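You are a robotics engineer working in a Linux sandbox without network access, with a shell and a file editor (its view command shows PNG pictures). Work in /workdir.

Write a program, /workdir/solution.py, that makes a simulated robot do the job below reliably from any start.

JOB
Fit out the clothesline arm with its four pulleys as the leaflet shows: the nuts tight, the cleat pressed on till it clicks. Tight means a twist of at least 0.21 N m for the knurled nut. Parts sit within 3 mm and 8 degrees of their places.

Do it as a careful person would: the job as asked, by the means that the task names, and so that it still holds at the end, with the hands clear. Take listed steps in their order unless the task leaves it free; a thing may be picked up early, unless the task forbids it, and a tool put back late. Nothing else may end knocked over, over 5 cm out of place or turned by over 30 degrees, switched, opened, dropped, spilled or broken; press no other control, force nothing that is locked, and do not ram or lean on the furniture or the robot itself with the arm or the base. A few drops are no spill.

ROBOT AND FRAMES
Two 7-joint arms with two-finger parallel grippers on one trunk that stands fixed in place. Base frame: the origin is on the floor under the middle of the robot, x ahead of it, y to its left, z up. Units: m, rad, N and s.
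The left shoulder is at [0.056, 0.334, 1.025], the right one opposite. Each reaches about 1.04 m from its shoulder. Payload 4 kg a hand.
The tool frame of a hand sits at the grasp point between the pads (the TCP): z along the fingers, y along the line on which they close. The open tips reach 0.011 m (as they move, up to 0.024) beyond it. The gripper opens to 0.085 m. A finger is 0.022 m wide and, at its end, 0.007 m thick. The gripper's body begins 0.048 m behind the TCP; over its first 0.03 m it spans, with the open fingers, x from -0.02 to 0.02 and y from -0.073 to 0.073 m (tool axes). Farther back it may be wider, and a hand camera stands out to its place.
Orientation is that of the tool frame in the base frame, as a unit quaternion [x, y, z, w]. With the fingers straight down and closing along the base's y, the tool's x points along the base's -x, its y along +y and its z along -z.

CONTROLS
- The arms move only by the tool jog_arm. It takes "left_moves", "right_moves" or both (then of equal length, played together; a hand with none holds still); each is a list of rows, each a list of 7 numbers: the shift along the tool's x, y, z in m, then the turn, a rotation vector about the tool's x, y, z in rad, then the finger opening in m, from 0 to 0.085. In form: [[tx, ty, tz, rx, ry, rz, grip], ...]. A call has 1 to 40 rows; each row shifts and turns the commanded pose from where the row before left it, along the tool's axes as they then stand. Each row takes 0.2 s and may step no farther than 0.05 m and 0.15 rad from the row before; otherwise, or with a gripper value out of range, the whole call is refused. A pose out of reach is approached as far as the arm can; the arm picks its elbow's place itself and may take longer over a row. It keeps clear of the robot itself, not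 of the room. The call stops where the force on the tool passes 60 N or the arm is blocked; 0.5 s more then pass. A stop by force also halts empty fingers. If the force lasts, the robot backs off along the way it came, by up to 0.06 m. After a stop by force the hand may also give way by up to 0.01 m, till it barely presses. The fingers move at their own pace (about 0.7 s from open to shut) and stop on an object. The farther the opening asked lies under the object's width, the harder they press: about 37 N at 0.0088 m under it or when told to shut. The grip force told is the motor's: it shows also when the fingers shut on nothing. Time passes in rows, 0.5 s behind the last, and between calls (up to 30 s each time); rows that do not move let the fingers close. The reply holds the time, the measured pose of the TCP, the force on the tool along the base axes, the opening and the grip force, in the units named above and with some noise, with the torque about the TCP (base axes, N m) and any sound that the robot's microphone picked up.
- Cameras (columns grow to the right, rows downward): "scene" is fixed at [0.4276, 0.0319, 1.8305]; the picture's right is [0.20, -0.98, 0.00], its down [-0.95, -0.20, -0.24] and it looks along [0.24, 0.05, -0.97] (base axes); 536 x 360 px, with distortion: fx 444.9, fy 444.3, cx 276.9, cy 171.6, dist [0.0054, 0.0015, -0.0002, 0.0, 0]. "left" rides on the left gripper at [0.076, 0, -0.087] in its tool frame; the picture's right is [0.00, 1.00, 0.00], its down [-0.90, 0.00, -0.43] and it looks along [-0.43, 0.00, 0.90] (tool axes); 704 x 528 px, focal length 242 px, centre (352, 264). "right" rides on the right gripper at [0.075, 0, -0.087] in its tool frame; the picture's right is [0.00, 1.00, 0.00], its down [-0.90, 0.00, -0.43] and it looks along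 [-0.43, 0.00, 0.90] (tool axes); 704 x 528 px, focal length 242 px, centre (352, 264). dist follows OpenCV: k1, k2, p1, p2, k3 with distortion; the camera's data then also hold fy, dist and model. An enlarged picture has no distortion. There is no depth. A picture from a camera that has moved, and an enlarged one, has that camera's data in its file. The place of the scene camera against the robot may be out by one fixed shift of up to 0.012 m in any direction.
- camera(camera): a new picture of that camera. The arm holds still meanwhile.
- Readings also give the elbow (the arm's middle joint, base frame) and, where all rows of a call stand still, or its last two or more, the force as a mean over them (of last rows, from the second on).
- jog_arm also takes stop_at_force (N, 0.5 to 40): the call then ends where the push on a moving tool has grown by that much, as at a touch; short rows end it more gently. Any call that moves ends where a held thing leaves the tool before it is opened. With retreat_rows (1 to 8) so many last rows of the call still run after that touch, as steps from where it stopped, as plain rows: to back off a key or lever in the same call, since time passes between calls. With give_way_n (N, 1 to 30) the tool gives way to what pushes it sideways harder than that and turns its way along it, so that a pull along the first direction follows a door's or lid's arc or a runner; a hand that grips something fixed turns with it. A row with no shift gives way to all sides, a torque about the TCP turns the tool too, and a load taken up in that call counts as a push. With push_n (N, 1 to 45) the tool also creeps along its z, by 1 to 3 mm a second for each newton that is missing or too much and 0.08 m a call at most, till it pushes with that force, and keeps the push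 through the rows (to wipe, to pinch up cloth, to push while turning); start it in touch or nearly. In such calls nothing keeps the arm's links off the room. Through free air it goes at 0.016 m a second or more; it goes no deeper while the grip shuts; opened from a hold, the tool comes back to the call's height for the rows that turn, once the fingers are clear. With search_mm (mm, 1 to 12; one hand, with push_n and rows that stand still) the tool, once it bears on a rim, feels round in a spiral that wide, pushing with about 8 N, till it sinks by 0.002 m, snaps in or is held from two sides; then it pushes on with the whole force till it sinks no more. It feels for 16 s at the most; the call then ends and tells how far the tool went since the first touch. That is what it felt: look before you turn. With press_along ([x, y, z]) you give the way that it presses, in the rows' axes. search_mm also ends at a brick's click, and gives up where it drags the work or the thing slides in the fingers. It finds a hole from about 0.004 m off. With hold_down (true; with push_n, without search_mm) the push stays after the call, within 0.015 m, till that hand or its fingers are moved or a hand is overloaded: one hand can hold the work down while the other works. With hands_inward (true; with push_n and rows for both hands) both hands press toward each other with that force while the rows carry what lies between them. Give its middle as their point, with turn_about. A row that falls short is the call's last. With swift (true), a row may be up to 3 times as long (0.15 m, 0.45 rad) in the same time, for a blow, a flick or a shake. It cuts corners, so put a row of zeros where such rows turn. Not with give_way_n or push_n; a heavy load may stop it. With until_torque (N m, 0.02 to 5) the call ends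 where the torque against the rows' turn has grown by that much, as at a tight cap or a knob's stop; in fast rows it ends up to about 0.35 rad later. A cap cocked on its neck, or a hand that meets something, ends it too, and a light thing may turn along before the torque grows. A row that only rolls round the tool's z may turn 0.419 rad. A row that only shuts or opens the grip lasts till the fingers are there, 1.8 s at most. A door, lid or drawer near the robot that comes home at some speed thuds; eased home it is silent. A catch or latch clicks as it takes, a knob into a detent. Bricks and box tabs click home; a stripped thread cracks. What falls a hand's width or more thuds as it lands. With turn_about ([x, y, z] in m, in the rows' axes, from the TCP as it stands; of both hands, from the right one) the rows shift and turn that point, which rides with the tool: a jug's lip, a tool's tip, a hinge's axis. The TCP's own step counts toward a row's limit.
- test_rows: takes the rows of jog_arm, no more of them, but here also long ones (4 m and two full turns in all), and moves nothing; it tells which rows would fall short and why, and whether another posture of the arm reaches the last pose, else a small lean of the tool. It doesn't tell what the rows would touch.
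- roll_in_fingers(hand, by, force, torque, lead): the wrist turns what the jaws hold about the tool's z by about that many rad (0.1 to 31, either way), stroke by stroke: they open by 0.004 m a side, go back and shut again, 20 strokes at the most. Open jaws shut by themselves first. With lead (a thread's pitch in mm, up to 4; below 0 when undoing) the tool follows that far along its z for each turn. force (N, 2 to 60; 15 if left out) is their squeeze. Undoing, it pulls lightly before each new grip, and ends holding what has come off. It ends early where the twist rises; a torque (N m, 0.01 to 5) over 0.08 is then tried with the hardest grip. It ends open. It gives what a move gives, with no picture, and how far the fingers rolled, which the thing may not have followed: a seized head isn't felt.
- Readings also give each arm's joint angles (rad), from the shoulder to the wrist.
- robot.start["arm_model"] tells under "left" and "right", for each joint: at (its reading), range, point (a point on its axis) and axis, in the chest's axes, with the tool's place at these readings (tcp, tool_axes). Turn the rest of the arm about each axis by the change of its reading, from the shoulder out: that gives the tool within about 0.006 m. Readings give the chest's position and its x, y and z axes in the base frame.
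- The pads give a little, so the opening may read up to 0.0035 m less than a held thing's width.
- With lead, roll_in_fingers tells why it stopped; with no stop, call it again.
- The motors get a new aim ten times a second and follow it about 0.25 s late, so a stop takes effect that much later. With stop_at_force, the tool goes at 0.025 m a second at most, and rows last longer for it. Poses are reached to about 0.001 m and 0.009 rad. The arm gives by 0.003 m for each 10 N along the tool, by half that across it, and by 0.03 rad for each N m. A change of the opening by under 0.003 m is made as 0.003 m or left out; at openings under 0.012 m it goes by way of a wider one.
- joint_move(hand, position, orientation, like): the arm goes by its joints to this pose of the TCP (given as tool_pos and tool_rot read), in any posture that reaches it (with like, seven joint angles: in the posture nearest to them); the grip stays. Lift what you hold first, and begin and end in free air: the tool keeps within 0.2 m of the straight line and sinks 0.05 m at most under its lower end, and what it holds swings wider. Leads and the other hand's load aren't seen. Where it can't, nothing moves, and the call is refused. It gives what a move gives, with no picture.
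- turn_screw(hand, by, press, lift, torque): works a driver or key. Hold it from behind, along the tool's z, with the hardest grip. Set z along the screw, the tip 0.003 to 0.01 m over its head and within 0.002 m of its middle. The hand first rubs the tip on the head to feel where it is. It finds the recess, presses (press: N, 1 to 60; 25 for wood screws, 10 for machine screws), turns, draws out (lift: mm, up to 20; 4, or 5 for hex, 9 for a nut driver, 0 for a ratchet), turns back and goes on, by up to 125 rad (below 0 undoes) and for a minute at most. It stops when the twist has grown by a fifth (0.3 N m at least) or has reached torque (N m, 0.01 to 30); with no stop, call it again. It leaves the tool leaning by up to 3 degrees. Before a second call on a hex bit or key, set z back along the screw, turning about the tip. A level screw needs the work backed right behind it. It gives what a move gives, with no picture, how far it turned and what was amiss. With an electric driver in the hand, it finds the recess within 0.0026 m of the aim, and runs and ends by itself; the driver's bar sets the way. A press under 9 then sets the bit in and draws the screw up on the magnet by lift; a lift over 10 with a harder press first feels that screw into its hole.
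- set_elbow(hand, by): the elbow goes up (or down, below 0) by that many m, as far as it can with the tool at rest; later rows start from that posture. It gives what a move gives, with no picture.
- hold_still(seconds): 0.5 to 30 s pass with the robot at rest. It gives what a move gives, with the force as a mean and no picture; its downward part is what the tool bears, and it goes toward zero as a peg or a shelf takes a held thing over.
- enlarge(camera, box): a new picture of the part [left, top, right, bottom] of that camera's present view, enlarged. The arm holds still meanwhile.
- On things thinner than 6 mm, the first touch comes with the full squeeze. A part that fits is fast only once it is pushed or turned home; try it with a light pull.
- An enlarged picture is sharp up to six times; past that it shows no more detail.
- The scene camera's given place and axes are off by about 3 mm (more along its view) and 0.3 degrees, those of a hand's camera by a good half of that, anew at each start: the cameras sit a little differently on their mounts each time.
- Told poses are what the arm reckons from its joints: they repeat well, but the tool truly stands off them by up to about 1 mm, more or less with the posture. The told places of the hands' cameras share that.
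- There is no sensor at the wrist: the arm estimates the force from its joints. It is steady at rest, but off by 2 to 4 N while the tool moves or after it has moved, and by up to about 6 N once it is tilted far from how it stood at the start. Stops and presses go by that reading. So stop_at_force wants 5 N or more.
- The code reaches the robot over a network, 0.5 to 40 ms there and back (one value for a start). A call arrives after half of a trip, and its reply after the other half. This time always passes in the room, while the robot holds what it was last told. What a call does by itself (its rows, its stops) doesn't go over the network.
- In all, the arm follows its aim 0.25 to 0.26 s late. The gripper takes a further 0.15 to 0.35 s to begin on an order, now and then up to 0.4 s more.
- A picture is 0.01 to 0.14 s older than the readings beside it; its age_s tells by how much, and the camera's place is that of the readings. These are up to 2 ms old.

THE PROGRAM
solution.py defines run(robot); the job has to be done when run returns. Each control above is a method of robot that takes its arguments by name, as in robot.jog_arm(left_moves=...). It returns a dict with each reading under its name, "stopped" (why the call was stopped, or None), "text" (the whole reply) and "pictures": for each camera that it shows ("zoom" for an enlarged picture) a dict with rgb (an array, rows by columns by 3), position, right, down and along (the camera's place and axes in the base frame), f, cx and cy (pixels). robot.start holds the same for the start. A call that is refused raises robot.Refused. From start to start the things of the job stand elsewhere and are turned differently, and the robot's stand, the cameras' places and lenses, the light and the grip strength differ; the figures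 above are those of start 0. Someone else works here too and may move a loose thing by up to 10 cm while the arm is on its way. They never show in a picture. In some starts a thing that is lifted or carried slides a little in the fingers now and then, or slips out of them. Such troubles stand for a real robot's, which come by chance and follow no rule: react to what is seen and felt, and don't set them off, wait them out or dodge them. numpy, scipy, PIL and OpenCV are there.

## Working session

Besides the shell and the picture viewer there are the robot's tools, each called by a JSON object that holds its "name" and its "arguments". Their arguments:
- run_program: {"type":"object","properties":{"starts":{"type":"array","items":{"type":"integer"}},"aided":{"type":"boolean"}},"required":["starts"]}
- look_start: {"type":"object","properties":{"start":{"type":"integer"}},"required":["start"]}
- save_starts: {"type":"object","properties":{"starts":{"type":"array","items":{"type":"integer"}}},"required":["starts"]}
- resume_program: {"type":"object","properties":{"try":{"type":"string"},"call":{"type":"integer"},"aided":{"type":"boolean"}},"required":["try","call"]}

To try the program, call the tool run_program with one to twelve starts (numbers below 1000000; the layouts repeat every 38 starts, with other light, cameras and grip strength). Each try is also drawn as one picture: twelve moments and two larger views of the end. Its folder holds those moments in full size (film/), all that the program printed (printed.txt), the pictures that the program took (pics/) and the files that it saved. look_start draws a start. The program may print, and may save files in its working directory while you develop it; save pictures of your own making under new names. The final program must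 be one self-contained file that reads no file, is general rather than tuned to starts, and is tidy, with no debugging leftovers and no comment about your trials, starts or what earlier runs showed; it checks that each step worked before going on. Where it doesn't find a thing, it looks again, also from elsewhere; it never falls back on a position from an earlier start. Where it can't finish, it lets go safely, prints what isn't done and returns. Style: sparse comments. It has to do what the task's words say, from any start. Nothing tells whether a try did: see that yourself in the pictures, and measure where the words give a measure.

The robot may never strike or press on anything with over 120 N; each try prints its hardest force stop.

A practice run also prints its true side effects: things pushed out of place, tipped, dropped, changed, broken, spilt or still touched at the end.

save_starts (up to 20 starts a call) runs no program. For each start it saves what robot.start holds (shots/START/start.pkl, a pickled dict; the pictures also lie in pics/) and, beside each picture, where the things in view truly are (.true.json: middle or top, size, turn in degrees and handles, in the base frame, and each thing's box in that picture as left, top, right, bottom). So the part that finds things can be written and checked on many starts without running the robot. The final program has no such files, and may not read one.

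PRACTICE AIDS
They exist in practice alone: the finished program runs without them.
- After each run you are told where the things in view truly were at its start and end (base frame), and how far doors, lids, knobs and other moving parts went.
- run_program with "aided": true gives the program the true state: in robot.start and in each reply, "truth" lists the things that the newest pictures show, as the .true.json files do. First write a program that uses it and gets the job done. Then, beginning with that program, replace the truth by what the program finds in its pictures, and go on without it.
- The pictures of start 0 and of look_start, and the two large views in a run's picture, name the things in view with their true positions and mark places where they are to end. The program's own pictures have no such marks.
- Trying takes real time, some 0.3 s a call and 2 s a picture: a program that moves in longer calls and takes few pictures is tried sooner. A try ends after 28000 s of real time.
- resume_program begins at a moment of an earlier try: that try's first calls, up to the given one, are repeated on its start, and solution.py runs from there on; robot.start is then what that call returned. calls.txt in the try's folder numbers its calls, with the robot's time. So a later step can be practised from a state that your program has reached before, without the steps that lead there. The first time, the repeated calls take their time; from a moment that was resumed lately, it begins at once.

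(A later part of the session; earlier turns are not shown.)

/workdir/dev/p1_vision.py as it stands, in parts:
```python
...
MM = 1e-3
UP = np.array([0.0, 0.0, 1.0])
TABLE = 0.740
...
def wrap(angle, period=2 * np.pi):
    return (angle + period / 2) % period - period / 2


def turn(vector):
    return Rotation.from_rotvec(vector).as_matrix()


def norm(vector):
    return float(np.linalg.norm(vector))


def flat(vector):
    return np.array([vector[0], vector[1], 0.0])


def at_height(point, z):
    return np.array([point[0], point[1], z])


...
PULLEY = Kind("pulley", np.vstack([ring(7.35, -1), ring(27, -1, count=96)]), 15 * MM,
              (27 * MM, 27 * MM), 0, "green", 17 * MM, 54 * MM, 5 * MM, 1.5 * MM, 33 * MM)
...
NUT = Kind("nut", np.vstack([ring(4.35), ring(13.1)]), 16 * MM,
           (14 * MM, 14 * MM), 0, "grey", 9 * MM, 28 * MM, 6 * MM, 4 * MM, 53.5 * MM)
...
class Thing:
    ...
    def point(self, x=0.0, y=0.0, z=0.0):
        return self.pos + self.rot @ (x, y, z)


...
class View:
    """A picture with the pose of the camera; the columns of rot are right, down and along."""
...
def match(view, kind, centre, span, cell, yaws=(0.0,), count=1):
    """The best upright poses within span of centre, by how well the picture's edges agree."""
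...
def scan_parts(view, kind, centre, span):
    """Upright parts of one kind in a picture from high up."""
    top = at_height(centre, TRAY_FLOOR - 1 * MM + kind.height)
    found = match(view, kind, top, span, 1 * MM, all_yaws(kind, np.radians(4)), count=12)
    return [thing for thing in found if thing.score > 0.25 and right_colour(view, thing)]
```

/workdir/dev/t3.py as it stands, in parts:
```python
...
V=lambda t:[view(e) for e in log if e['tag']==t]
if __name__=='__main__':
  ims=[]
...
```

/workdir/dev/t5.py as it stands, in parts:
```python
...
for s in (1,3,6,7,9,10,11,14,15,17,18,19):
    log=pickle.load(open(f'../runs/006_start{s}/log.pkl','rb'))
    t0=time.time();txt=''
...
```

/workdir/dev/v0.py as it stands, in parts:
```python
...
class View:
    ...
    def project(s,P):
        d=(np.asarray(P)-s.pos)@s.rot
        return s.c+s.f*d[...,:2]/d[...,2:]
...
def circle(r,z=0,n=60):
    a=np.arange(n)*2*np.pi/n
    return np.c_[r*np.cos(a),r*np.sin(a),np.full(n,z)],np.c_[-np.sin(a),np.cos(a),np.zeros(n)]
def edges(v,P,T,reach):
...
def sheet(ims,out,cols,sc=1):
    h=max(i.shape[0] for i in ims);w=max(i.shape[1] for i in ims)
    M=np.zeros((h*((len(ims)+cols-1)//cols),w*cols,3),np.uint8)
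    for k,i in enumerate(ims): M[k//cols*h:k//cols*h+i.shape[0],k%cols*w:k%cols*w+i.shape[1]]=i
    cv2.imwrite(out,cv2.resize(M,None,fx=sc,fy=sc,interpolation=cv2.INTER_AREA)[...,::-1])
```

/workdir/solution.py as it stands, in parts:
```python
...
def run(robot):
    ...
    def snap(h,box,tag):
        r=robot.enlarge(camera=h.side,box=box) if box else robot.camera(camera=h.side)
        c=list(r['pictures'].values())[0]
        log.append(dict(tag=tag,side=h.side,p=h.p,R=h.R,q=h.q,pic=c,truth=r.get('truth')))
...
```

View /tmp/a.png

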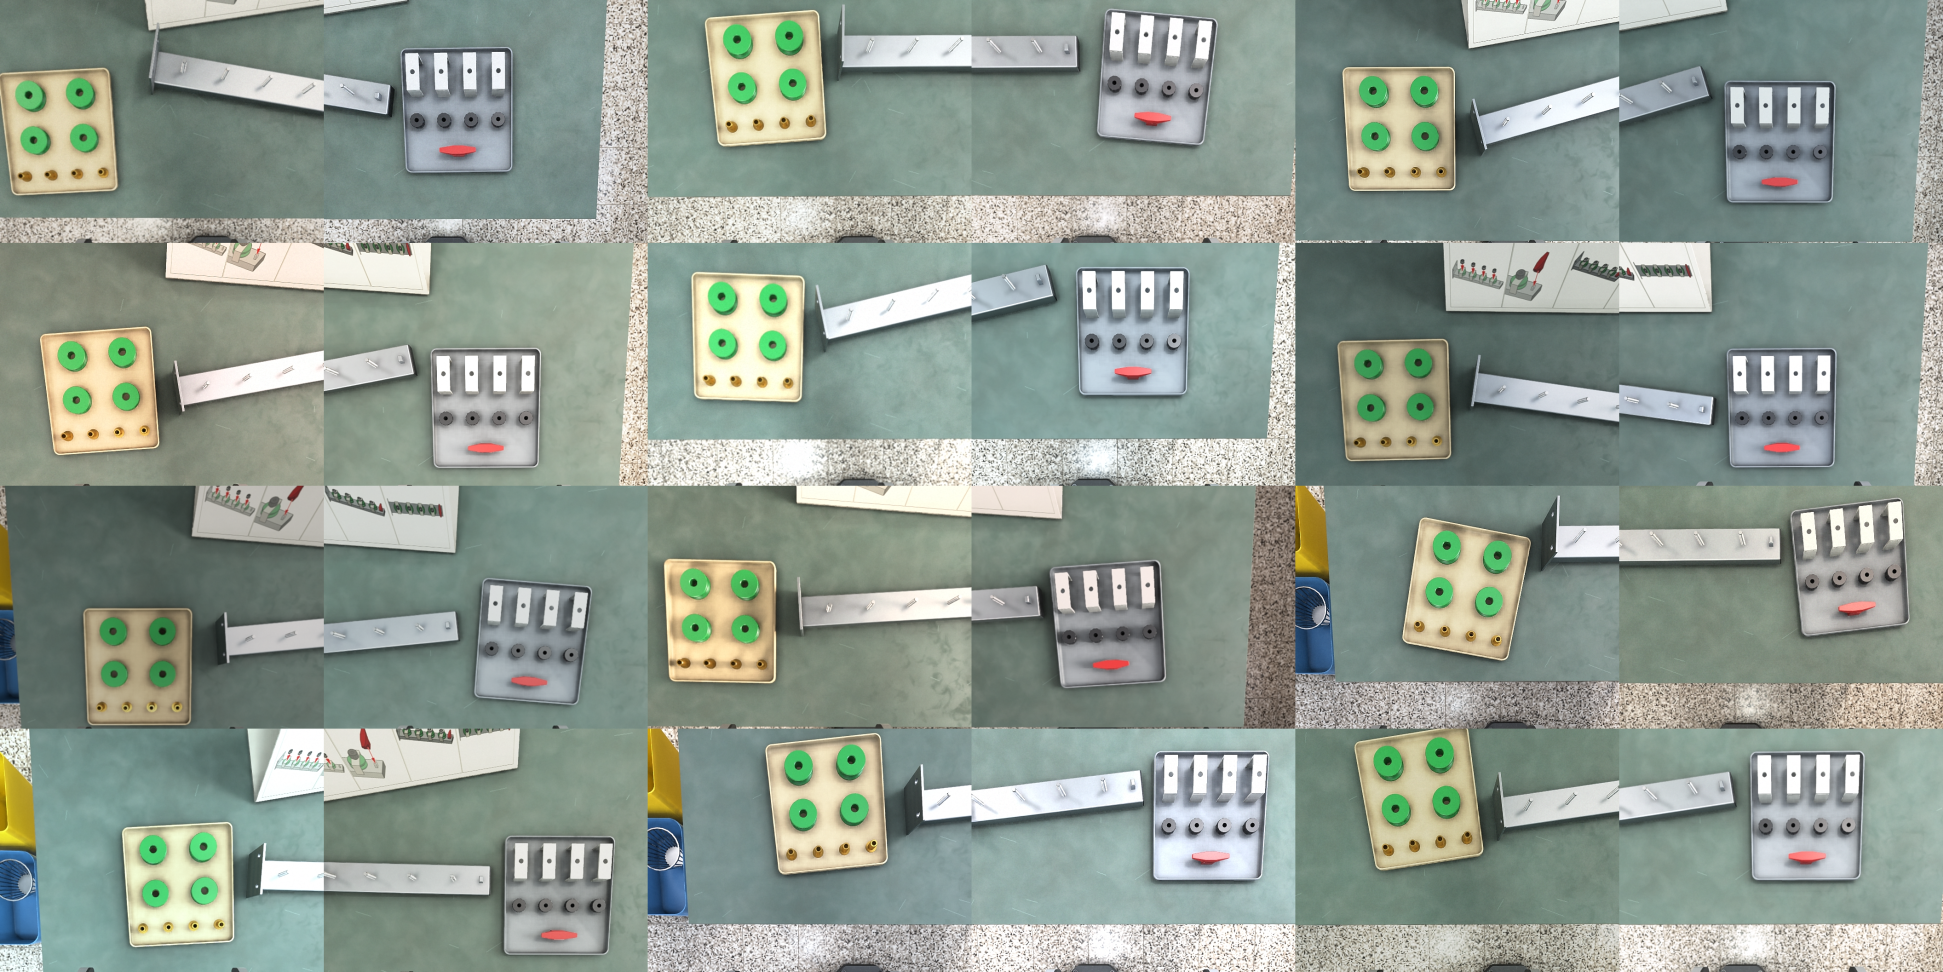

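```bash
cd /workdir/dev; cat > p2_hand.py <<'E'


# ---------------------------------------------------------------- hands

SHOULDER = np.array([0.056, 0.334, 1.025])
WRIST = 0.3095            # behind the TCP
REACH = 0.708             # from shoulder to wrist, with some bend left in the elbow
STRETCH = 0.722
OPEN = 0.085
LENS = np.array([0.0755, 0.0, -0.087])
LENS_AXES = np.array([[0, -0.9026, -0.4304], [1, 0, 0], [0, -0.4304, 0.9026]])
DOWN = np.diag([1.0, -1.0, -1.0])
CLEAR = TABLE + 0.068     # nothing on the table near the work is as high as this


class Trouble(Exception):
    """A step that did not work out."""


@dataclass(eq=False)
class Pose:
    pos: np.ndarray
    rot: np.ndarray

    def shifted(self, by):
        return Pose(self.pos + by, self.rot)

    def at(self, z):
        return Pose(at_height(self.pos, z), self.rot)

    @property
    def angles(self):
        return Rotation.from_matrix(self.rot @ DOWN).as_euler("ZXY")

    @property
    def heading(self):
        """Level direction from the fingers to the camera's side."""
        azimuth = self.angles[0]
        return np.array([np.cos(azimuth), np.sin(azimuth), 0.0])


def tool_axes(azimuth, lean=0.0):
    """Fingers down, the camera toward azimuth; lean swings the fingertips that way."""
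    return turn(azimuth * UP) @ turn([0, -lean, 0]) @ DOWN


def fingertip(width):
    """How far the tips reach beyond the TCP at this opening."""
    return np.sqrt(0.0575 ** 2 - (width / 2 - 0.0055) ** 2) - 0.033


def gripper_points(width):
    """Points on the fingers, body and camera, in the tool frame."""
    tip, points = fingertip(width), []
    for back, thick in ((0, 7), (8, 13), (20, 13), (38, 13), (44, 30)):
        points += [(x * MM, side * (width / 2 + share * thick * MM), tip - back * MM)
                   for x in (-11, -5, 0, 5, 11) for side in (-1, 1) for share in (0, 1)]
    points += [(x, y, -0.048) for x in (-0.02, 0.02) for y in np.linspace(-0.073, 0.073, 9)]
    points += [LENS + (x, y, 0.015) for x in (-0.02, 0.025) for y in (-0.025, 0, 0.025)]
    return np.array(points)


class Hand:
    def __init__(self, robot, side):
        self.robot, self.side = robot, side
        self.sign = 1 if side == "left" else -1
        self.shoulder = SHOULDER * (1, self.sign, 1)
        self.lens, self.lens_axes = LENS, LENS_AXES
        self.optics = robot.start["pictures"][side]
        self.grip = OPEN
        self.read(robot.start)

    def read(self, reply):
        self.pose = Pose(np.array(reply[f"{self.side}_tool_pos"]),
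                         Rotation.from_quat(reply[f"{self.side}_tool_rot"]).as_matrix())
        self.width = reply[f"{self.side}_grip_width"]
        self.force = np.array(reply[f"{self.side}_ft_force"])
        self.roll = -self.sign * reply[f"{self.side}_joint angles"][6]
        return reply

    def bearing(self, point):
        return float(np.arctan2(point[1] - self.shoulder[1], point[0] - self.shoulder[0]))

    def span(self, pose):
        return norm(pose.pos - WRIST * pose.rot[:, 2] - self.shoulder)

    def within_reach(self, pose):
        arm = pose.pos - WRIST * pose.rot[:, 2] - self.shoulder
        level = np.sqrt(STRETCH ** 2 - arm[2] ** 2)
        return pose.shifted(-flat(arm) * max(0.0, 1 - level / norm(flat(arm))))

    def rows(self, poses, step):
        rows, last, angles = [], self.pose, self.pose.angles
        angles[0] = self.roll + wrap(angles[0] - self.roll)
        pos = last.pos
        for goal in poses:
            aim = goal.angles
            if abs(wrap(aim[0] - angles[0])) < 0.2:
                aim[0] = angles[0] + wrap(aim[0] - angles[0])
            else:
                aim[0] = self.bearing(goal.pos) + wrap(aim[0] - self.bearing(goal.pos))
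            count = max(1, int(np.ceil(max(norm(goal.pos - pos) / step, norm(aim - angles) / 0.125))))
            for share in np.arange(1, count + 1) / count:
                axes = Rotation.from_euler("ZXY", angles + share * (aim - angles)).as_matrix() @ DOWN
                pose = self.within_reach(Pose(pos + share * (goal.pos - pos), axes))
                shift = pose.pos - last.pos
                pose.pos = last.pos + shift * min(1.0, 0.049 / max(norm(shift), 1e-9))
                rows.append([*(last.rot.T @ (pose.pos - last.pos)),
                             *Rotation.from_matrix(last.rot.T @ pose.rot).as_rotvec(), self.grip])
                last = pose
            pos, angles = goal.pos, aim
        return rows

    def jog(self, rows, **options):
        rows = np.array(rows, float).tolist()
        return self.read(self.robot.jog_arm(**{f"{self.side}_moves": rows}, **options))

    def move(self, *poses, step=0.04, **options):
        rows = self.rows(poses, step)
        for first in range(0, len(rows), 40):
            reply = self.jog(rows[first:first + 40], **options)
            if reply["stopped"]:
                break
        return reply

    def travel(self, goal, floor, step=0.04):
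        """Goes to goal, with the TCP no lower than floor wherever it moves sideways."""
        path = [goal]
        if goal.pos[2] < floor:
            path.insert(0, goal.at(floor))
        if self.pose.pos[2] < floor - 3 * MM:
            path[:0] = [self.pose.at(floor)] * 2
        return self.move(*path, step=step)

    def settle(self, goal, tolerance=0.35 * MM):
        for _ in range(4):
            if norm(flat(goal.pos - self.pose.pos)) < tolerance:
                break
            self.move(goal)

    def set_grip(self, width):
        self.grip = float(np.clip(width, 0, OPEN))
        return self.jog([[0, 0, 0, 0, 0, 0, self.grip]])

    def camera(self):
        return self.pose.pos + self.pose.rot @ self.lens, self.pose.rot @ self.lens_axes

    def look(self, point, radius):
        """An enlarged picture of what lies within radius of the point."""
        pos, rot = self.camera()
        local = (point - pos) @ rot
        size = np.array(self.optics["rgb"].shape[1::-1])
        middle = self.optics["f"] * local[:2] / local[2] + (self.optics["cx"], self.optics["cy"])
        half = np.clip(radius * self.optics["f"] / local[2] / size[1], 1 / 12, 1 / 2) * size
        middle = np.clip(middle, half, size - half)
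        box = [int(round(v)) for v in (*(middle - half), *(middle + half))]
        return View(self.robot.enlarge(camera=self.side, box=box)["pictures"]["zoom"], pos, rot)

    def covers(self, points):
        x, y, z = np.moveaxis((points - self.pose.pos) @ self.pose.rot, -1, 0)
        out = np.abs(y) - self.width / 2
        return (np.abs(x) < 12 * MM) & (out > -0.5 * MM) & (out < 25 * MM) & (z < fingertip(self.width) + MM)

    def carried(self, thing):
        """The thing's pose in the tool frame."""
        return replace(thing, pos=(thing.pos - self.pose.pos) @ self.pose.rot, rot=self.pose.rot.T @ thing.rot)

    def placed(self, held):
        """The pose in the base frame of a thing given in the tool frame."""
        return replace(held, pos=self.pose.pos + self.pose.rot @ held.pos, rot=self.pose.rot @ held.rot)

    def park(self):
        rest = Pose(np.array([0.40, 0.40 * self.sign, 0.98]), tool_axes(0.0))
        if norm(rest.pos - self.pose.pos) > 0.01:
            self.travel(rest, CLEAR + 0.04)


def calibrate(hand, target):
    """Finds how the camera sits on the hand from views of one round part."""
    kind, bearing = target.kind, hand.bearing(target.pos)
    shots = []
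    for azimuth, lean, back, rise in ((-1.5, 0, 0, 0), (-0.7, 0, 0.07, 0), (-0.5, 0.4, 0.02, 0), (0, 0, 0.02, 0.06),
                                      (0.5, 0.4, 0.02, 0), (0.7, 0, 0.07, 0), (1.5, 0, 0, 0)):
        pose = Pose(at_height(target.pos, CLEAR + 0.02 + rise), tool_axes(bearing + azimuth, lean))
        hand.travel(pose.shifted(-back * pose.heading), CLEAR + 0.02)
        view = hand.look(target.pos, kind.half[0] + 12 * MM)
        rough = match(view, kind, target.pos, 13 * MM, 0.5 * MM)[0]
        fit = refine(view, rough, (2 * MM, 2 * MM, 5 * MM, 0, 0, 0), hand, (1.6, 1.0, 0.6, 0.35))
        if fit.score > 0.6:
            shots.append((hand.pose, (fit.pos - view.pos) @ view.rot))
        elif not shots:
            return False

    def errors(values):
        lens, axes = LENS + values[:3] * MM, LENS_AXES @ turn(values[3:6] * MM)
        rows = [values[:3] / 5, values[3:6] / 6, [values[8] / 0.7, values[9] / 8]]
        for pose, seen in shots:
            ray = pose.rot @ axes @ seen
            gap = (pose.pos + pose.rot @ lens + ray * (1 + values[9] * MM) - target.pos) / MM - values[6:9]
            ray /= norm(ray)
            rows.append((gap - 0.7 * (gap @ ray) * ray) / 0.15)
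        return np.concatenate(rows)

    result = least_squares(errors, np.zeros(10), loss="soft_l1")
    if len(shots) < 6 or np.percentile(np.abs(result.fun), 90) > 4:
        return False
    hand.lens, hand.lens_axes = LENS + result.x[:3] * MM, LENS_AXES @ turn(result.x[3:6] * MM)
    return True
E
cat > hooks.py <<'E'


# ---- development hooks
import pickle, time
np.set_printoptions(precision=2, suppress=True, linewidth=220)
LOG = []
class Spy:
    def __init__(s, robot):
        s.r = robot; s.start = robot.start; s.Refused = robot.Refused; s.n = 0; s.last = robot.start; s.truth = robot.start.get('truth')
    def __getattr__(s, name):
        f = getattr(s.r, name)
        def call(**k):
            r = f(**k); s.n += 1; s.last = r
            if r.get('truth'): s.truth = r['truth']
            if name not in ('enlarge', 'camera'):
                side = k.get('hand') or ('left' if 'left_moves' in k else 'right')
                opts = {a: b for a, b in k.items() if not a.endswith('_moves') and a != 'hand'}
                extra = [l for l in r['text'].split('\n') if l and not l.startswith(('left_', 'right_', 'chest', 'clock', 'left joints', 'right joints', 'truth'))]
                note(f"  #{s.n} {name[:4]} {side[0]} n{len(k.get(side + '_moves', []))} t{r['clock']} p{np.array(r[side + '_tool_pos']) * 1e3} w{r[side + '_grip_width'] * 1e3:.1f} F{np.array(r[side + '_ft_force'])} T{np.array(r[side + '_ft_torque'])} q6 {r[side + '_joint angles'][5]:.2f} q7 {r[side + '_joint angles'][6]:.2f} {opts or ''} {r['stopped'] or ''} {extra or ''}")
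            return r
        return call
NOTES = []
def note(*a):
    NOTES.append(' '.join(str(x) for x in a))
def tell(t):
    tilt = np.degrees(np.arccos(np.clip(abs(t.rot[2, 2]), -1, 1)))
    return f"{t.kind.name} {t.pos * 1e3} yaw {np.degrees(t.yaw):.1f} tilt {tilt:.1f} s{t.score:.2f}"
_look = Hand.look
def look(self, point, radius):
    v = _look(self, point, radius); v.n = SPY.n
    LOG.append(dict(what='view', n=v.n, side=self.side, pos=v.pos, rot=v.rot, f=v.f, centre=v.centre, tpos=self.pose.pos, trot=self.pose.rot, width=self.width, truth=SPY.truth))
    return v
Hand.look = look
_refine = refine
def refine(view, thing, loose, *a, **k):
    out = _refine(view, thing, loose, *a, **k)
    LOG.append(dict(what='fit', n=view.n, kind=thing.kind.name, pos0=thing.pos, rot0=thing.rot, pos=out.pos, rot=out.rot, score=out.score, loose=loose))
    note(f"    @{view.n} fit {tell(out)} d{(out.pos - thing.pos) * 1e3} from s{thing.score:.2f}")
    return out
_calibrate = calibrate
def calibrate(hand, target):
    ok = _calibrate(hand, target)
    note('CAL', hand.side, ok, (hand.lens - LENS) * 1e3, Rotation.from_matrix(LENS_AXES.T @ hand.lens_axes).as_rotvec() * 1e3)
    return ok
_run = run
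def run(robot):
    global SPY
    SPY = Spy(robot)
    t0 = time.process_time()
    try:
        (DEV or _run)(SPY)
    except Exception:
        import traceback; print(traceback.format_exc()[-900:]); note(traceback.format_exc())
    note('cpu', time.process_time() - t0)
    open('notes.txt', 'w').write('\n'.join(NOTES) + '\n')
    pickle.dump(LOG, open('log.pkl', 'wb'))
DEV = None
E
cat > x1.py <<'E'
def exp(robot):
    L, R = Hand(robot, 'left'), Hand(robot, 'right')
    for h, y, kind in ((R, -0.24, NUT), (L, 0.30, PULLEY)):
        h.travel(Pose(np.array([0.44, y, 1.05]), tool_axes(0, 0.35)), 1.0)
        c = np.array([0.61, y, TABLE])
        v = h.look(c, 0.25)
        found = [t for t in scan_parts(v, kind, c, (0.25, 0.37)) if t.score > 0.6]
        for t in found: note(tell(t))
        found.sort(key=lambda t: norm(t.pos - h.shoulder))
        for t in found:
            if calibrate(h, t): break
        for i in range(4):
            goal = Pose(at_height(t.pos, 0.83) + [-0.03 + 0.04 * (i % 2), 0.03 * (i // 2), 0], tool_axes(h.bearing(t.pos) + 0.3 * i - 0.4, 0.1 * i))
            for j in range(4):
                h.move(goal); note('ERR', i, j, (h.pose.pos - goal.pos) * 1e3, Rotation.from_matrix(h.pose.rot @ goal.rot.T).as_rotvec() * 1e3)
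            low = goal.shifted(-0.02 * UP)
            h.move(low, step=0.005, stop_at_force=8); note('LOW', (h.pose.pos - low.pos) * 1e3, Rotation.from_matrix(h.pose.rot @ goal.rot.T).as_rotvec() * 1e3)
            for j in range(2):
                h.jog([[0, 0, 0, 0, 0, 0, OPEN]]); note('ZERO', (h.pose.pos - low.pos) * 1e3)
            h.move(goal)
        if h is R: h.park()
    L.travel(Pose(np.array([0.46, 0.05, 1.05]), tool_axes(0, 0.35)), 1.0)
    L.look(np.array([0.64, 0.05, TABLE]), 0.22)
DEV = exp
E
cat > mk.sh <<'E'
#!/bin/bash
# mk.sh [experiment]  -> solution.py with hooks;  mk.sh final -> without
cd /workdir/dev
if [ "$1" = final ]; then cat p1_vision.py p2_hand.py p3_job.py > ../solution.py; else cat p1_vision.py p2_hand.py p3_job.py hooks.py $1 > ../solution.py; fi
cat p1_vision.py p2_hand.py p3_job.py > sol.py
python3 -m pyflakes sol.py 2>/dev/null; python3 -c "import ast;ast.parse(open('/workdir/solution.py').read())"
E
chmod +x mk.sh; printf '\n\ndef run(robot):\n    pass\n' > p3_job.py; ./mk.sh x1.py
```

```text
(no output)
```

{"name": "run_program", "arguments": {"starts": [0,7,14]}}

```text
start 0: the program ran to its end; ended at 108 s after 99 calls; force stops 0; side effects: none; picture: runs/007_start0/film.png
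truly, at the start (base frame, m): clothesline arm middle [0.703, 0.079, 0.77], turned -93.0 degrees; pulley bush middle [0.613, 0.486, 0.753], turned -86.0 degrees; line pulley middle [0.771, 0.467, 0.751], turned -86.0 degrees; line guard middle [0.731, -0.159, 0.758], turned -85.0 degrees; pulley bush middle [0.617, 0.432, 0.753], turned -86.0 degrees; line pulley middle [0.778, 0.367, 0.751], turned -86.0 degrees; line guard middle [0.735, -0.213, 0.758], turned -85.0 degrees; pulley bush middle [0.621, 0.378, 0.753], turned -86.0 degrees; line pulley middle [0.685, 0.46, 0.751], turned -86.0 degrees; line guard middle [0.739, -0.267, 0.758], turned -85.0 degrees; pulley bush middle [0.625, 0.324, 0.753], turned -86.0 degrees; line pulley middle [0.692, 0.361, 0.751], turned -86.0 degrees; line guard middle [0.744, -0.32, 0.758], turned -85.0 degrees; knurled nut middle [0.648, -0.166, 0.752], turned -85.0 degrees; knurled nut middle [0.652, -0.219, 0.752], turned -85.0 degrees; knurled nut middle [0.657, -0.273, 0.752], turned -85.0 degrees
truly, at the end (base frame, m): clothesline arm middle [0.703, 0.079, 0.77], turned -93.0 degrees; pulley bush middle [0.613, 0.486, 0.753], turned -86.0 degrees; line pulley middle [0.771, 0.467, 0.751], turned -86.0 degrees; line guard middle [0.731, -0.159, 0.758], turned -85.0 degrees; pulley bush middle [0.617, 0.432, 0.753], turned -86.0 degrees; line pulley middle [0.778, 0.367, 0.751], turned -86.0 degrees; line guard middle [0.735, -0.213, 0.758], turned -85.0 degrees; pulley bush middle [0.621, 0.378, 0.753], turned -86.0 degrees; line pulley middle [0.685, 0.46, 0.751], turned -86.0 degrees; line guard middle [0.739, -0.267, 0.758], turned -85.0 degrees; pulley bush middle [0.625, 0.324, 0.753], turned -86.0 degrees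; line pulley middle [0.692, 0.361, 0.751], turned -86.0 degrees; line guard middle [0.744, -0.32, 0.758], turned -85.0 degrees; knurled nut middle [0.648, -0.166, 0.752], turned -85.0 degrees; knurled nut middle [0.652, -0.219, 0.752], turned -85.0 degrees; knurled nut middle [0.657, -0.273, 0.752], turned -85.0 degrees

start 7: the program ran to its end; ended at 104 s after 99 calls; force stops 0; side effects: none; picture: runs/007_start7/film.png
truly, at the start (base frame, m): clothesline arm middle [0.601, 0.088, 0.77], turned -80.0 degrees; pulley bush middle [0.48, 0.497, 0.753], turned -86.0 degrees; line pulley middle [0.638, 0.477, 0.751], turned -86.0 degrees; line guard middle [0.6, -0.159, 0.758], turned -90.0 degrees; pulley bush middle [0.484, 0.443, 0.753], turned -86.0 degrees; line pulley middle [0.645, 0.378, 0.751], turned -86.0 degrees; line guard middle [0.6, -0.213, 0.758], turned -90.0 degrees; pulley bush middle [0.488, 0.389, 0.753], turned -86.0 degrees; line pulley middle [0.552, 0.471, 0.751], turned -86.0 degrees; line guard middle [0.6, -0.267, 0.758], turned -90.0 degrees; pulley bush middle [0.492, 0.336, 0.753], turned -86.0 degrees; line pulley middle [0.559, 0.371, 0.751], turned -86.0 degrees; line guard middle [0.6, -0.321, 0.758], turned -90.0 degrees; knurled nut middle [0.517, -0.159, 0.752], turned -90.0 degrees; knurled nut middle [0.517, -0.213, 0.752], turned -90.0 degrees; knurled nut middle [0.517, -0.267, 0.752], turned -90.0 degrees
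truly, at the end (base frame, m): clothesline arm middle [0.601, 0.088, 0.77], turned -80.0 degrees; pulley bush middle [0.48, 0.497, 0.753], turned -86.0 degrees; line pulley middle [0.638, 0.477, 0.751], turned -86.0 degrees; line guard middle [0.6, -0.159, 0.758], turned -90.0 degrees; pulley bush middle [0.484, 0.443, 0.753], turned -86.0 degrees; line pulley middle [0.645, 0.378, 0.751], turned -86.0 degrees; line guard middle [0.6, -0.213, 0.758], turned -90.0 degrees; pulley bush middle [0.488, 0.389, 0.753], turned -86.0 degrees; line pulley middle [0.552, 0.471, 0.751], turned -86.0 degrees; line guard middle [0.6, -0.267, 0.758], turned -90.0 degrees; pulley bush middle [0.492, 0.336, 0.753], turned -86.0 degrees; line pulley middle [0.559, 0.371, 0.751], turned -86.0 degrees; line guard middle [0.6, -0.321, 0.758], turned -90.0 degrees; knurled nut middle [0.517, -0.159, 0.752], turned -90.0 degrees; knurled nut middle [0.517, -0.213, 0.752], turned -90.0 degrees; knurled nut middle [0.517, -0.267, 0.752], turned -90.0 degrees

start 14: the program ran to its end; ended at 105 s after 99 calls; force stops 0; side effects: none; picture: runs/007_start14/film.png
truly, at the start (base frame, m): clothesline arm middle [0.625, 0.132, 0.77], turned -87.0 degrees; pulley bush middle [0.512, 0.56, 0.753], turned -91.0 degrees; line pulley middle [0.668, 0.526, 0.751], turned -91.0 degrees; line guard middle [0.648, -0.105, 0.758], turned -86.0 degrees; pulley bush middle [0.512, 0.506, 0.753], turned -91.0 degrees; line pulley middle [0.666, 0.426, 0.751], turned -91.0 degrees; line guard middle [0.651, -0.159, 0.758], turned -86.0 degrees; pulley bush middle [0.511, 0.452, 0.753], turned -91.0 degrees; line pulley middle [0.582, 0.527, 0.751], turned -91.0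 degrees; line guard middle [0.654, -0.213, 0.758], turned -86.0 degrees; pulley bush middle [0.51, 0.398, 0.753], turned -91.0 degrees; line pulley middle [0.58, 0.427, 0.751], turned -91.0 degrees; line guard middle [0.658, -0.267, 0.758], turned -86.0 degrees; knurled nut middle [0.565, -0.11, 0.752], turned -86.0 degrees; knurled nut middle [0.568, -0.164, 0.752], turned -86.0 degrees; knurled nut middle [0.572, -0.218, 0.752], turned -86.0 degrees
truly, at the end (base frame, m): clothesline arm middle [0.625, 0.132, 0.77], turned -87.0 degrees; pulley bush middle [0.512, 0.56, 0.753], turned -91.0 degrees; line pulley middle [0.668, 0.526, 0.751], turned -91.0 degrees; line guard middle [0.648, -0.105, 0.758], turned -86.0 degrees; pulley bush middle [0.512, 0.506, 0.753], turned -91.0 degrees; line pulley middle [0.666, 0.426, 0.751], turned -91.0 degrees; line guard middle [0.651, -0.159, 0.758], turned -86.0 degrees; pulley bush middle [0.511, 0.452, 0.753], turned -91.0 degrees; line pulley middle [0.582, 0.527, 0.751], turned -91.0 degrees; line guard middle [0.654, -0.213, 0.758], turned -86.0 degrees; pulley bush middle [0.51, 0.398, 0.753], turned -91.0 degrees; line pulley middle [0.58, 0.427, 0.751], turned -91.0 degrees; line guard middle [0.658, -0.267, 0.758], turned -86.0 degrees; knurled nut middle [0.565, -0.11, 0.752], turned -86.0 degrees; knurled nut middle [0.568, -0.164, 0.752], turned -86.0 degrees; knurled nut middle [0.572, -0.218, 0.752], turned -86.0 degrees
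```

```bash
cd /workdir; grep -E "CAL|fit|^(nut|pulley)|cpu" runs/007_start0/notes.txt | cut -c1-150; grep -E "CAL|cpu" runs/007_start{7,14}/notes.txt; grep -E "ERR|LOW|ZERO" runs/007_start0/notes.txt
```

```text
nut [ 654. -218.  759.] yaw 0.0 tilt 0.0 s0.80
nut [ 650. -165.  759.] yaw 0.0 tilt 0.0 s0.80
nut [ 662. -326.  759.] yaw 0.0 tilt 0.0 s0.76
nut [ 658. -272.  759.] yaw 0.0 tilt 0.0 s0.74
    @4 fit nut [ 656.61 -273.29  758.08] yaw 0.0 tilt 0.0 s0.92 d[ 0.11  0.21 -0.92] from s0.78
    @6 fit nut [ 657.6  -273.74  757.68] yaw 0.0 tilt 0.0 s0.93 d[-0.4   0.26 -1.32] from s0.64
    @8 fit nut [ 658.3  -273.4   761.83] yaw 0.0 tilt 0.0 s0.69 d[0.8  0.1  2.83] from s0.65
    @10 fit nut [ 657.46 -272.9   757.25] yaw 0.0 tilt 0.0 s0.95 d[-0.04  0.1  -1.75] from s0.76
    @12 fit nut [ 657.46 -271.27  758.68] yaw 0.0 tilt 0.0 s0.95 d[-0.04  0.23 -0.32] from s0.66
    @14 fit nut [ 656.43 -271.82  756.54] yaw 0.0 tilt 0.0 s0.96 d[-0.57  0.18 -2.46] from s0.64
    @16 fit nut [ 656.3  -272.09  757.79] yaw 0.0 tilt 0.0 s0.94 d[-0.2  -0.59 -1.21] from s0.80
CAL right True [-1.33  0.75 -1.2 ] [-0.71 -3.42 -4.4 ]
pulley [787. 368. 758.] yaw 0.0 tilt 0.0 s0.84
pulley [780. 469. 758.] yaw 0.0 tilt 0.0 s0.84
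pulley [700. 361. 758.] yaw 0.0 tilt 0.0 s0.83
pulley [692. 463. 758.] yaw 0.0 tilt 0.0 s0.82
    @53 fit pulley [692.82 355.95 762.67] yaw 0.0 tilt 0.0 s1.00 d[ 0.32 -2.55  4.67] from s0.76
    @55 fit pulley [696.02 357.91 762.32] yaw 0.0 tilt 0.0 s0.98 d[ 0.52 -0.09  4.32] from s0.80
    @57 fit pulley [694.68 359.24 763.57] yaw 0.0 tilt 0.0 s0.99 d[ 0.68 -0.26  5.57] from s0.79
    @59 fit pulley [696.67 360.5  761.64] yaw 0.0 tilt 0.0 s0.99 d[1.17 0.5  3.64] from s0.81
    @61 fit pulley [694.58 361.94 763.93] yaw 0.0 tilt 0.0 s0.99 d[0.58 0.44 5.93] from s0.78
    @63 fit pulley [695.82 363.74 762.53] yaw 0.0 tilt 0.0 s0.99 d[0.32 0.24 4.53] from s0.82
    @65 fit pulley [691.93 362.46 758.08] yaw 0.0 tilt 0.0 s0.66 d[-0.07 -0.04  0.08] from s0.80
CAL left True [-4.44  0.71  4.12] [-1.81 -3.69 -0.49]
cpu 0.894083679
runs/007_start7/notes.txt:CAL right True [-0.91  1.42  2.98] [-2.89 -3.    1.76]
runs/007_start7/notes.txt:CAL left True [-0.72  1.34  2.19] [-2.73 -3.95 -6.56]
runs/007_start7/notes.txt:cpu 0.87276712
runs/007_start14/notes.txt:CAL right True [ 1.19  1.14 -0.03] [-5.67 -4.61 -5.82]
runs/007_start14/notes.txt:CAL left True [-1.35  1.59 -1.14] [0.17 6.27 2.43]
runs/007_start14/notes.txt:cpu 0.8560296719999999
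ERR 0 0 [-0.9  0.2 -0.6] [-2.87 -5.64  0.28]
ERR 0 1 [-0.1 -0.3 -0.7] [ 2.57  3.66 -1.69]
ERR 0 2 [ 0.  -0.3  0.2] [ 2.27  1.68 -1.69]
ERR 0 3 [1.  1.3 0.2] [-3.46 -9.59  0.28]
LOW [-0.5 -0.5  0.1] [ 2.27  1.68 -1.69]
ZERO [-0.5 -0.4  0.3]
ZERO [-0.4 -0.4  0.4]
ERR 1 0 [ 0.2  0.4 -0.9] [-2.3   1.98  3.26]
ERR 1 1 [0.  0.6 0.8] [-4.29 -0.02  3.16]
ERR 1 2 [ 0.2  0.  -0.4] [ 3.99  1.99 -2.43]
ERR 1 3 [ 0.1  0.2 -0.3] [ 1.89  1.98 -0.53]
LOW [-0.9 -0.2  0. ] [-6.08 -6.01 -0.93]
ZERO [-0.7 -0.7  0.3]
ZERO [-0.7 -0.7  0.3]
ERR 2 0 [0.4 0.3 0.7] [ 2.08 -2.44  2.34]
ERR 2 1 [-0.7  0.2 -1.3] [3.92 0.05 0.3 ]
ERR 2 2 [ 0.5 -0.5  0.4] [-5.13 -1.33 -8.56]
ERR 2 3 [ 0.6  0.6 -0.3] [ 1.95 -0.25  0.1 ]
LOW [-0.9 -1.   0.6] [3.92 0.05 0.3 ]
ZERO [-1.  -1.1  0.6]
ZERO [-0.9 -1.1  0.6]
ERR 3 0 [ 0.7  0.7 -0.3] [ 0.28  3.86 -0.95]
ERR 3 1 [-0.3 -1.3 -0.5] [ 0.07 -5.11  5.24]
ERR 3 2 [-0.1  0.1  0.2] [-1.62  5.34 -4.93]
ERR 3 3 [-0.1  0.1  0.2] [ 0.26 -4.74  2.77]
LOW [ 0.1  1.  -0.4] [-0.78  5.29  3.5 ]
ZERO [0.2 1.  0.1]
ZERO [0.2 1.  0.1]
ERR 0 0 [0.3 0.4 0.5] [-0.36 -1.97 -1.79]
ERR 0 1 [-0.1  0.4 -0.9] [-0.36 -1.97  2.15]
ERR 0 2 [ 0.2 -1.   0.2] [-0.36 -1.97  2.15]
ERR 0 3 [-0.1  0.2  0.4] [-0.36 -1.97  2.15]
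LOW [ 0.   0.8 -1. ] [ 1.07  5.9  -3.75]
ZERO [ 0.1  0.8 -0.5]
ZERO [ 0.1  0.8 -0.5]
ERR 1 0 [-0.3 -0.1  0.6] [ 2.94 -2.2  -1.85]
ERR 1 1 [-0.4  0.1  0.5] [ 2.84 -2.2   0.15]
ERR 1 2 [ 0.4  0.2 -0.7] [ 2.84 -2.2   0.15]
ERR 1 3 [ 0.1 -0.7  0.1] [-7.37  4.19  7.68]
LOW [ 0.2  0.  -0.6] [ 2.84 -2.2   0.15]
ZERO [0.3 0.6 0.3]
ZERO [0.3 0.5 0.2]
ERR 2 0 [-0.7 -0.1  0.5] [-1.5  -8.14  3.72]
ERR 2 1 [ 0.7 -0.8 -1. ] [-1.97  4.03 -6.25]
ERR 2 2 [-0.7 -0.5 -0.2] [5.34 4.92 0.47]
ERR 2 3 [-0.1  0.9  1.3] [ 0.44 -5.9   1.97]
LOW [ 0.5 -0.5 -0.8] [-2.57  3.96 -0.32]
ZERO [ 0.4 -0.5 -0.7]
ZERO [ 0.4 -0.5 -0.6]
ERR 3 0 [ 0.5  0.2 -0.7] [1.58 0.2  3.25]
ERR 3 1 [-0.3 -0.3  1.2] [ 3.22 -3.46 -0.73]
ERR 3 2 [ 0.2  0.1 -1.1] [-7.13  4.24 -2.01]
ERR 3 3 [-0.6 -0.2  0.1] [ 4.51 -0.73 -0.89]
LOW [ 0.   0.  -0.6] [ 4.51 -0.73 -0.89]
ZERO [0.2 0.1 0.1]
ZERO [0.2 0.1 0.1]
```

```bash
cd /workdir/dev; cat > x2.py <<'E'
def exp(robot):
    h = Hand(robot, 'left')
    def err(tag, goal):
        note('E', tag, (h.pose.pos - goal.pos) * 1e3, Rotation.from_matrix(h.pose.rot @ goal.rot.T).as_rotvec() * 1e3)
    for az, lean, xy in ((-0.3, 0, (0.55, 0.1)), (-0.6, 0.3, (0.68, -0.05))):
        top = Pose(np.array([*xy, 0.92]), tool_axes(az, lean))
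        h.travel(top, 0.9); err('top', top)
        for rep in range(2):
            for i in range(1, 8):
                d = top.rot.T @ (-0.008 * UP)
                h.jog([[*d, 0, 0, 0, OPEN]], **({'stop_at_force': 10} if rep else {})); err('open', top.shifted(-0.008 * i * UP))
            h.jog([[*(-3.5 * d), 0, 0, 0, OPEN]] * 2); err('up', top)
        for rep in range(2):
            for i in range(1, 8):
                g = top.shifted(-0.008 * i * UP)
                d = h.pose.rot.T @ (g.pos - h.pose.pos)
                h.jog([[*d, 0, 0, 0, OPEN]], **({'stop_at_force': 10} if rep else {})); err('corr', g)
            h.jog([[*(top.rot.T @ UP * 0.028), 0, 0, 0, OPEN]] * 2); err('up', top)
        for i in range(8):
            d = h.pose.rot.T @ (top.pos - h.pose.pos)
            h.jog([[*d, 0, 0, 0, OPEN]]); err('tiny', top)
DEV = exp
E
./mk.sh x2.py; head -c 600 ../runs/007_start0/calls.txt
```

```text
1 5.8 s jog_arm
2 5.8 s enlarge
3 9.0 s jog_arm
4 9.0 s enlarge
5 10.9 s jog_arm
6 11.0 s enlarge
7 12.3 s jog_arm
8 12.4 s enlarge
9 14.1 s jog_arm
10 14.2 s enlarge
11 15.9 s jog_arm
12 15.9 s enlarge
13 17.3 s jog_arm
14 17.3 s enlarge
15 19.3 s jog_arm
16 19.3 s enlarge
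17 23.1 s jog_arm
18 23.8 s jog_arm
19 24.6 s jog_arm
20 25.3 s jog_arm
21 26.8 s jog_arm
22 27.6 s jog_arm
23 28.3 s jog_arm
24 29.0 s jog_arm
25 30.2 s jog_arm
26 30.9 s jog_arm
27 31.6 s jog_arm
28 32.4 s jog_arm
29 33.7 s jog_arm
30 34.4 s jog_arm
31 35.2 s jog_arm
32 35.9 s jog_arm
33 37.2 s jog_arm
34 37.9 s jog_arm
3
```

{"name": "run_program", "arguments": {"starts": [0]}}

```text
start 0: the program ran to its end; ended at 71 s after 82 calls; force stops 0; side effects: none; picture: runs/008_start0/film.png
truly, at the start (base frame, m): clothesline arm middle [0.703, 0.079, 0.77], turned -93.0 degrees; pulley bush middle [0.613, 0.486, 0.753], turned -86.0 degrees; line pulley middle [0.771, 0.467, 0.751], turned -86.0 degrees; line guard middle [0.731, -0.159, 0.758], turned -85.0 degrees; pulley bush middle [0.617, 0.432, 0.753], turned -86.0 degrees; line pulley middle [0.778, 0.367, 0.751], turned -86.0 degrees; line guard middle [0.735, -0.213, 0.758], turned -85.0 degrees; pulley bush middle [0.621, 0.378, 0.753], turned -86.0 degrees; line pulley middle [0.685, 0.46, 0.751], turned -86.0 degrees; line guard middle [0.739, -0.267, 0.758], turned -85.0 degrees; pulley bush middle [0.625, 0.324, 0.753], turned -86.0 degrees; line pulley middle [0.692, 0.361, 0.751], turned -86.0 degrees; line guard middle [0.744, -0.32, 0.758], turned -85.0 degrees; knurled nut middle [0.648, -0.166, 0.752], turned -85.0 degrees; knurled nut middle [0.652, -0.219, 0.752], turned -85.0 degrees; knurled nut middle [0.657, -0.273, 0.752], turned -85.0 degrees
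truly, at the end (base frame, m): clothesline arm middle [0.703, 0.079, 0.77], turned -93.0 degrees; pulley bush middle [0.613, 0.486, 0.753], turned -86.0 degrees; line pulley middle [0.771, 0.467, 0.751], turned -86.0 degrees; line guard middle [0.731, -0.159, 0.758], turned -85.0 degrees; pulley bush middle [0.617, 0.432, 0.753], turned -86.0 degrees; line pulley middle [0.778, 0.367, 0.751], turned -86.0 degrees; line guard middle [0.735, -0.213, 0.758], turned -85.0 degrees; pulley bush middle [0.621, 0.378, 0.753], turned -86.0 degrees; line pulley middle [0.685, 0.46, 0.751], turned -86.0 degrees; line guard middle [0.739, -0.267, 0.758], turned -85.0 degrees; pulley bush middle [0.625, 0.324, 0.753], turned -86.0 degrees; line pulley middle [0.692, 0.361, 0.751], turned -86.0 degrees; line guard middle [0.744, -0.32, 0.758], turned -85.0 degrees; knurled nut middle [0.648, -0.166, 0.752], turned -85.0 degrees; knurled nut middle [0.652, -0.219, 0.752], turned -85.0 degrees; knurled nut middle [0.657, -0.273, 0.752], turned -85.0 degrees
```

```bash
cd /workdir; grep "^E" $(ls -d runs/*_start0 | tail -1)/notes.txt
```

```text
E top [ 0.6 -0.4  0.5] [ 2.57  3.65 -3.02]
E open [0.2 0.5 0.8] [ 2.58  3.66 -5.3 ]
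E open [0.6 0.  0.7] [ 2.58  3.66 -5.3 ]
E open [-0.5 -0.6  0.4] [2.28 1.68 2.91]
E open [0.6 0.1 0.6] [2.28 1.68 2.91]
E open [0.6 0.1 0.7] [2.28 1.68 2.91]
E open [-0.3  0.   0.3] [2.28 1.68 2.91]
E open [ 0.1 -0.2  0.2] [2.28 1.68 2.91]
E up [0.1 0.9 1.2] [2.28 1.68 4.89]
E open [-0.4  0.   0.8] [2.28 1.68 2.91]
E open [0.3 0.1 0.1] [2.28 1.68 2.91]
E open [0.3 0.  0.9] [2.28 1.68 2.91]
E open [ 0.3 -0.1  0.2] [2.28 1.68 2.91]
E open [ 0.6 -0.5  0.5] [2.28 1.68 2.91]
E open [0.2 0.3 0.7] [2.28 1.68 2.91]
E open [0.1 0.  0.8] [2.28 1.68 2.91]
E up [-0.1  0.2  1.3] [2.28 1.68 2.91]
E corr [-0.1  0.2 -0.8] [2.28 1.68 2.91]
E corr [ 0.4 -0.2  0.3] [2.28 1.68 2.91]
E corr [ 0.5  0.5 -0.5] [2.28 1.68 2.91]
E corr [-0.6 -1.2 -0.1] [2.28 1.68 2.91]
E corr [0.4 0.1 0.7] [2.28 1.68 4.89]
E corr [-0.9  0.6 -0.7] [2.28 1.68 2.91]
E corr [ 0.8 -0.3  0.5] [2.28 1.68 2.91]
E up [0.4 0.6 1.3] [2.28 1.68 4.89]
E corr [ 0.1 -0.3 -1.7] [2.28 1.68 2.91]
E corr [ 0.2 -0.7  0.9] [2.28 1.68 2.91]
E corr [ 0.   0.6 -0.6] [2.28 1.68 2.91]
E corr [ 0.1 -0.9  0.3] [2.28 1.68 2.91]
E corr [0.1 0.1 0.4] [2.28 1.68 2.91]
E corr [-0.5  0.3 -0.2] [2.28 1.68 2.91]
E corr [ 0.2  0.  -0.2] [2.28 1.68 2.91]
E up [1.  0.2 0. ] [2.28 1.68 4.89]
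E tiny [-0.3 -0.4  0.1] [2.28 1.68 2.91]
E tiny [-0.3 -0.3  0. ] [2.28 1.68 2.91]
E tiny [-0.3 -0.3  0. ] [2.28 1.68 2.91]
E tiny [0.7 1.3 0.1] [2.28 1.68 2.91]
E tiny [-0.4 -0.7 -0.3] [2.28 1.68 2.91]
E tiny [0.5 0.8 0.3] [2.28 1.68 2.91]
E tiny [-0.3 -0.7  0. ] [2.28 1.68 2.91]
E tiny [-0.2 -0.6  0.2] [2.28 1.68 2.91]
E top [ 0.3 -0.6  0.2] [ 2.23 -1.37 -1.51]
E open [-0.1  0.2 -0.1] [-1.11 -4.48  0.27]
E open [-0.1  0.4  0.4] [-1.11 -4.48  0.27]
E open [-0.3  0.3 -0.4] [-0.53 -2.59  0.18]
E open [-0.1  0.1  0.5] [-1.11 -4.48  0.27]
E open [0.2 0.5 0.2] [-1.11 -4.48  0.27]
E open [0.1 0.4 0. ] [-0.53 -2.59  0.18]
E open [0.3 0.6 1.2] [-1.11 -4.48  0.27]
E up [-0.8  0.4  0.4] [-0.53 -2.59  0.18]
E open [-0.6  0.3  0.2] [-0.53 -2.59  0.18]
E open [-0.5  0.7  0.2] [-0.53 -2.59  0.18]
E open [-0.5  0.3  0.1] [-1.11 -4.48  0.27]
E open [-0.6  0.5  0.5] [-0.53 -2.59  0.18]
E open [-0.2  0.   0.5] [-1.11 -4.48  0.27]
E open [-0.4  0.5  0.7] [-0.53 -2.59  0.18]
E open [-0.5  0.5  0.5] [-0.53 -2.59  0.18]
E up [-0.9  0.3  0.3] [-0.53 -2.59  0.18]
E corr [0.4 0.8 0.4] [-1.11 -4.48  0.27]
E corr [ 0.  -0.1 -0.5] [ 1.36 -3.17  0.47]
E corr [ 0.2 -0.3  0.4] [-1.11 -4.48  0.27]
E corr [0.1 0.4 0.3] [-1.11 -4.48  0.27]
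E corr [-0.3 -0.1  0.2] [-1.11 -4.48  0.27]
E corr [-0.2 -0.3 -0.2] [-1.11 -4.48  0.27]
E corr [-0.1 -0.5  0. ] [-1.11 -4.48  0.27]
E up [ 0.1 -0.3  0.1] [-1.11 -4.48  0.27]
E corr [-0.3  0.3 -0.4] [-1.11 -4.48  0.27]
E corr [-0.3  0.  -0.6] [-0.53 -2.59  0.18]
E corr [0.8 0.  0.2] [-1.11 -4.48  0.27]
E corr [-0.4 -0.3  0. ] [-1.11 -4.48  0.27]
E corr [0.5 1.2 0.4] [-1.11 -4.48  0.27]
E corr [-0.6 -1.2 -0.7] [-0.53 -2.59  0.18]
E corr [0.4 0.6 0.2] [-0.53 -2.59  0.18]
E up [0.6 0.4 0.9] [-1.11 -4.48  0.27]
E tiny [-0.8 -0.2 -0.7] [-1.11 -4.48  0.27]
E tiny [ 0.3 -0.1  0.8] [-1.11 -4.48  0.27]
E tiny [ 0.2  0.  -0.5] [-1.11 -4.48  0.27]
E tiny [ 0.2  0.  -0.5] [-1.11 -4.48  0.27]
E tiny [-0.9 -0.5  0.8] [-1.11 -4.48  0.27]
E tiny [ 0.1  1.  -0.5] [-0.53 -2.59  0.18]
E tiny [ 0.3 -0.2  0.4] [-1.11 -4.48  0.27]
E tiny [ 0.4  0.  -0.7] [-1.11 -4.48  0.27]
```

```bash
cd /workdir/dev; cat > show.py <<'E'
import pickle,sys,glob,importlib
from sol import *
from v0 import sheet
np.set_printoptions(precision=2,suppress=True,linewidth=200)
KINDS={k.name:k for k in globals().copy().values() if isinstance(k,Kind)}
def folder(r):
    return r if '/' in r else sorted(glob.glob(f'/workdir/runs/*{r}'))[-1]
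def load(r):
    r=folder(r);return r,pickle.load(open(r+'/log.pkl','rb'))
def view_of(r,e,off=0):
    rgb=cv2.imread(glob.glob(f"{r}/pics/{e['n']+off:03d}_*.png")[0])[...,::-1].copy()
    v=View(dict(rgb=rgb,f=e['f'],cx=e['centre'][0],cy=e['centre'][1]),e['pos'],e['rot']);v.n=e['n'];return v
def hand_of(e):
    h=Hand.__new__(Hand);h.pose=Pose(e['tpos'],e['trot']);h.width=e['width'];return h
def draw(im,v,t,col=(255,0,0)):
    for p in v.project(t.pos+t.kind.edges[:,:3]@t.rot.T):
        if abs(p).max()<3000: cv2.circle(im,(int(p[0]*8),int(p[1]*8)),10,col,-1,cv2.LINE_AA,3)
if __name__=='__main__':
    r,log=load(sys.argv[1]);cols=int(sys.argv[2]);sc=float(sys.argv[3]);want=[]
    for a in sys.argv[4:]:
        lo,_,hi=a.partition('-');want+=range(int(lo),int(hi or lo)+1)
    ims=[]
    for e in log:
        if e['what']=='view' and e['n'] in want:
            v=view_of(r,e);im=v.rgb.copy();txt=str(e['n'])
            for f in log:
                if f['what']=='fit' and f['n']==e['n']:
                    draw(im,v,Thing(KINDS[f['kind']],f['pos'],f['rot']));txt+=f" {f['kind'][:3]}{f['score']:.2f}"
            cv2.putText(im,txt,(5,30),0,1,(255,255,0),2);ims.append(im)
    sheet(ims,'/tmp/a.png',cols,sc)
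E
python3 show.py 007_start0 4 0.7 4-16 65
```

```text
Traceback (most recent call last):
  File "/workdir/dev/show.py", line 25, in <module>
    v=view_of(r,e);im=v.rgb.copy();txt=str(e['n'])
  File "/workdir/dev/show.py", line 11, in view_of
    rgb=cv2.imread(glob.glob(f"{r}/pics/{e['n']+off:03d}_*.png")[0])[...,::-1].copy()
                   ~~~~~~~~~~~~~~~~~~~~~~~~~~~~~~~~~~~~~~~~~~~~~^^^
IndexError: list index out of range
```

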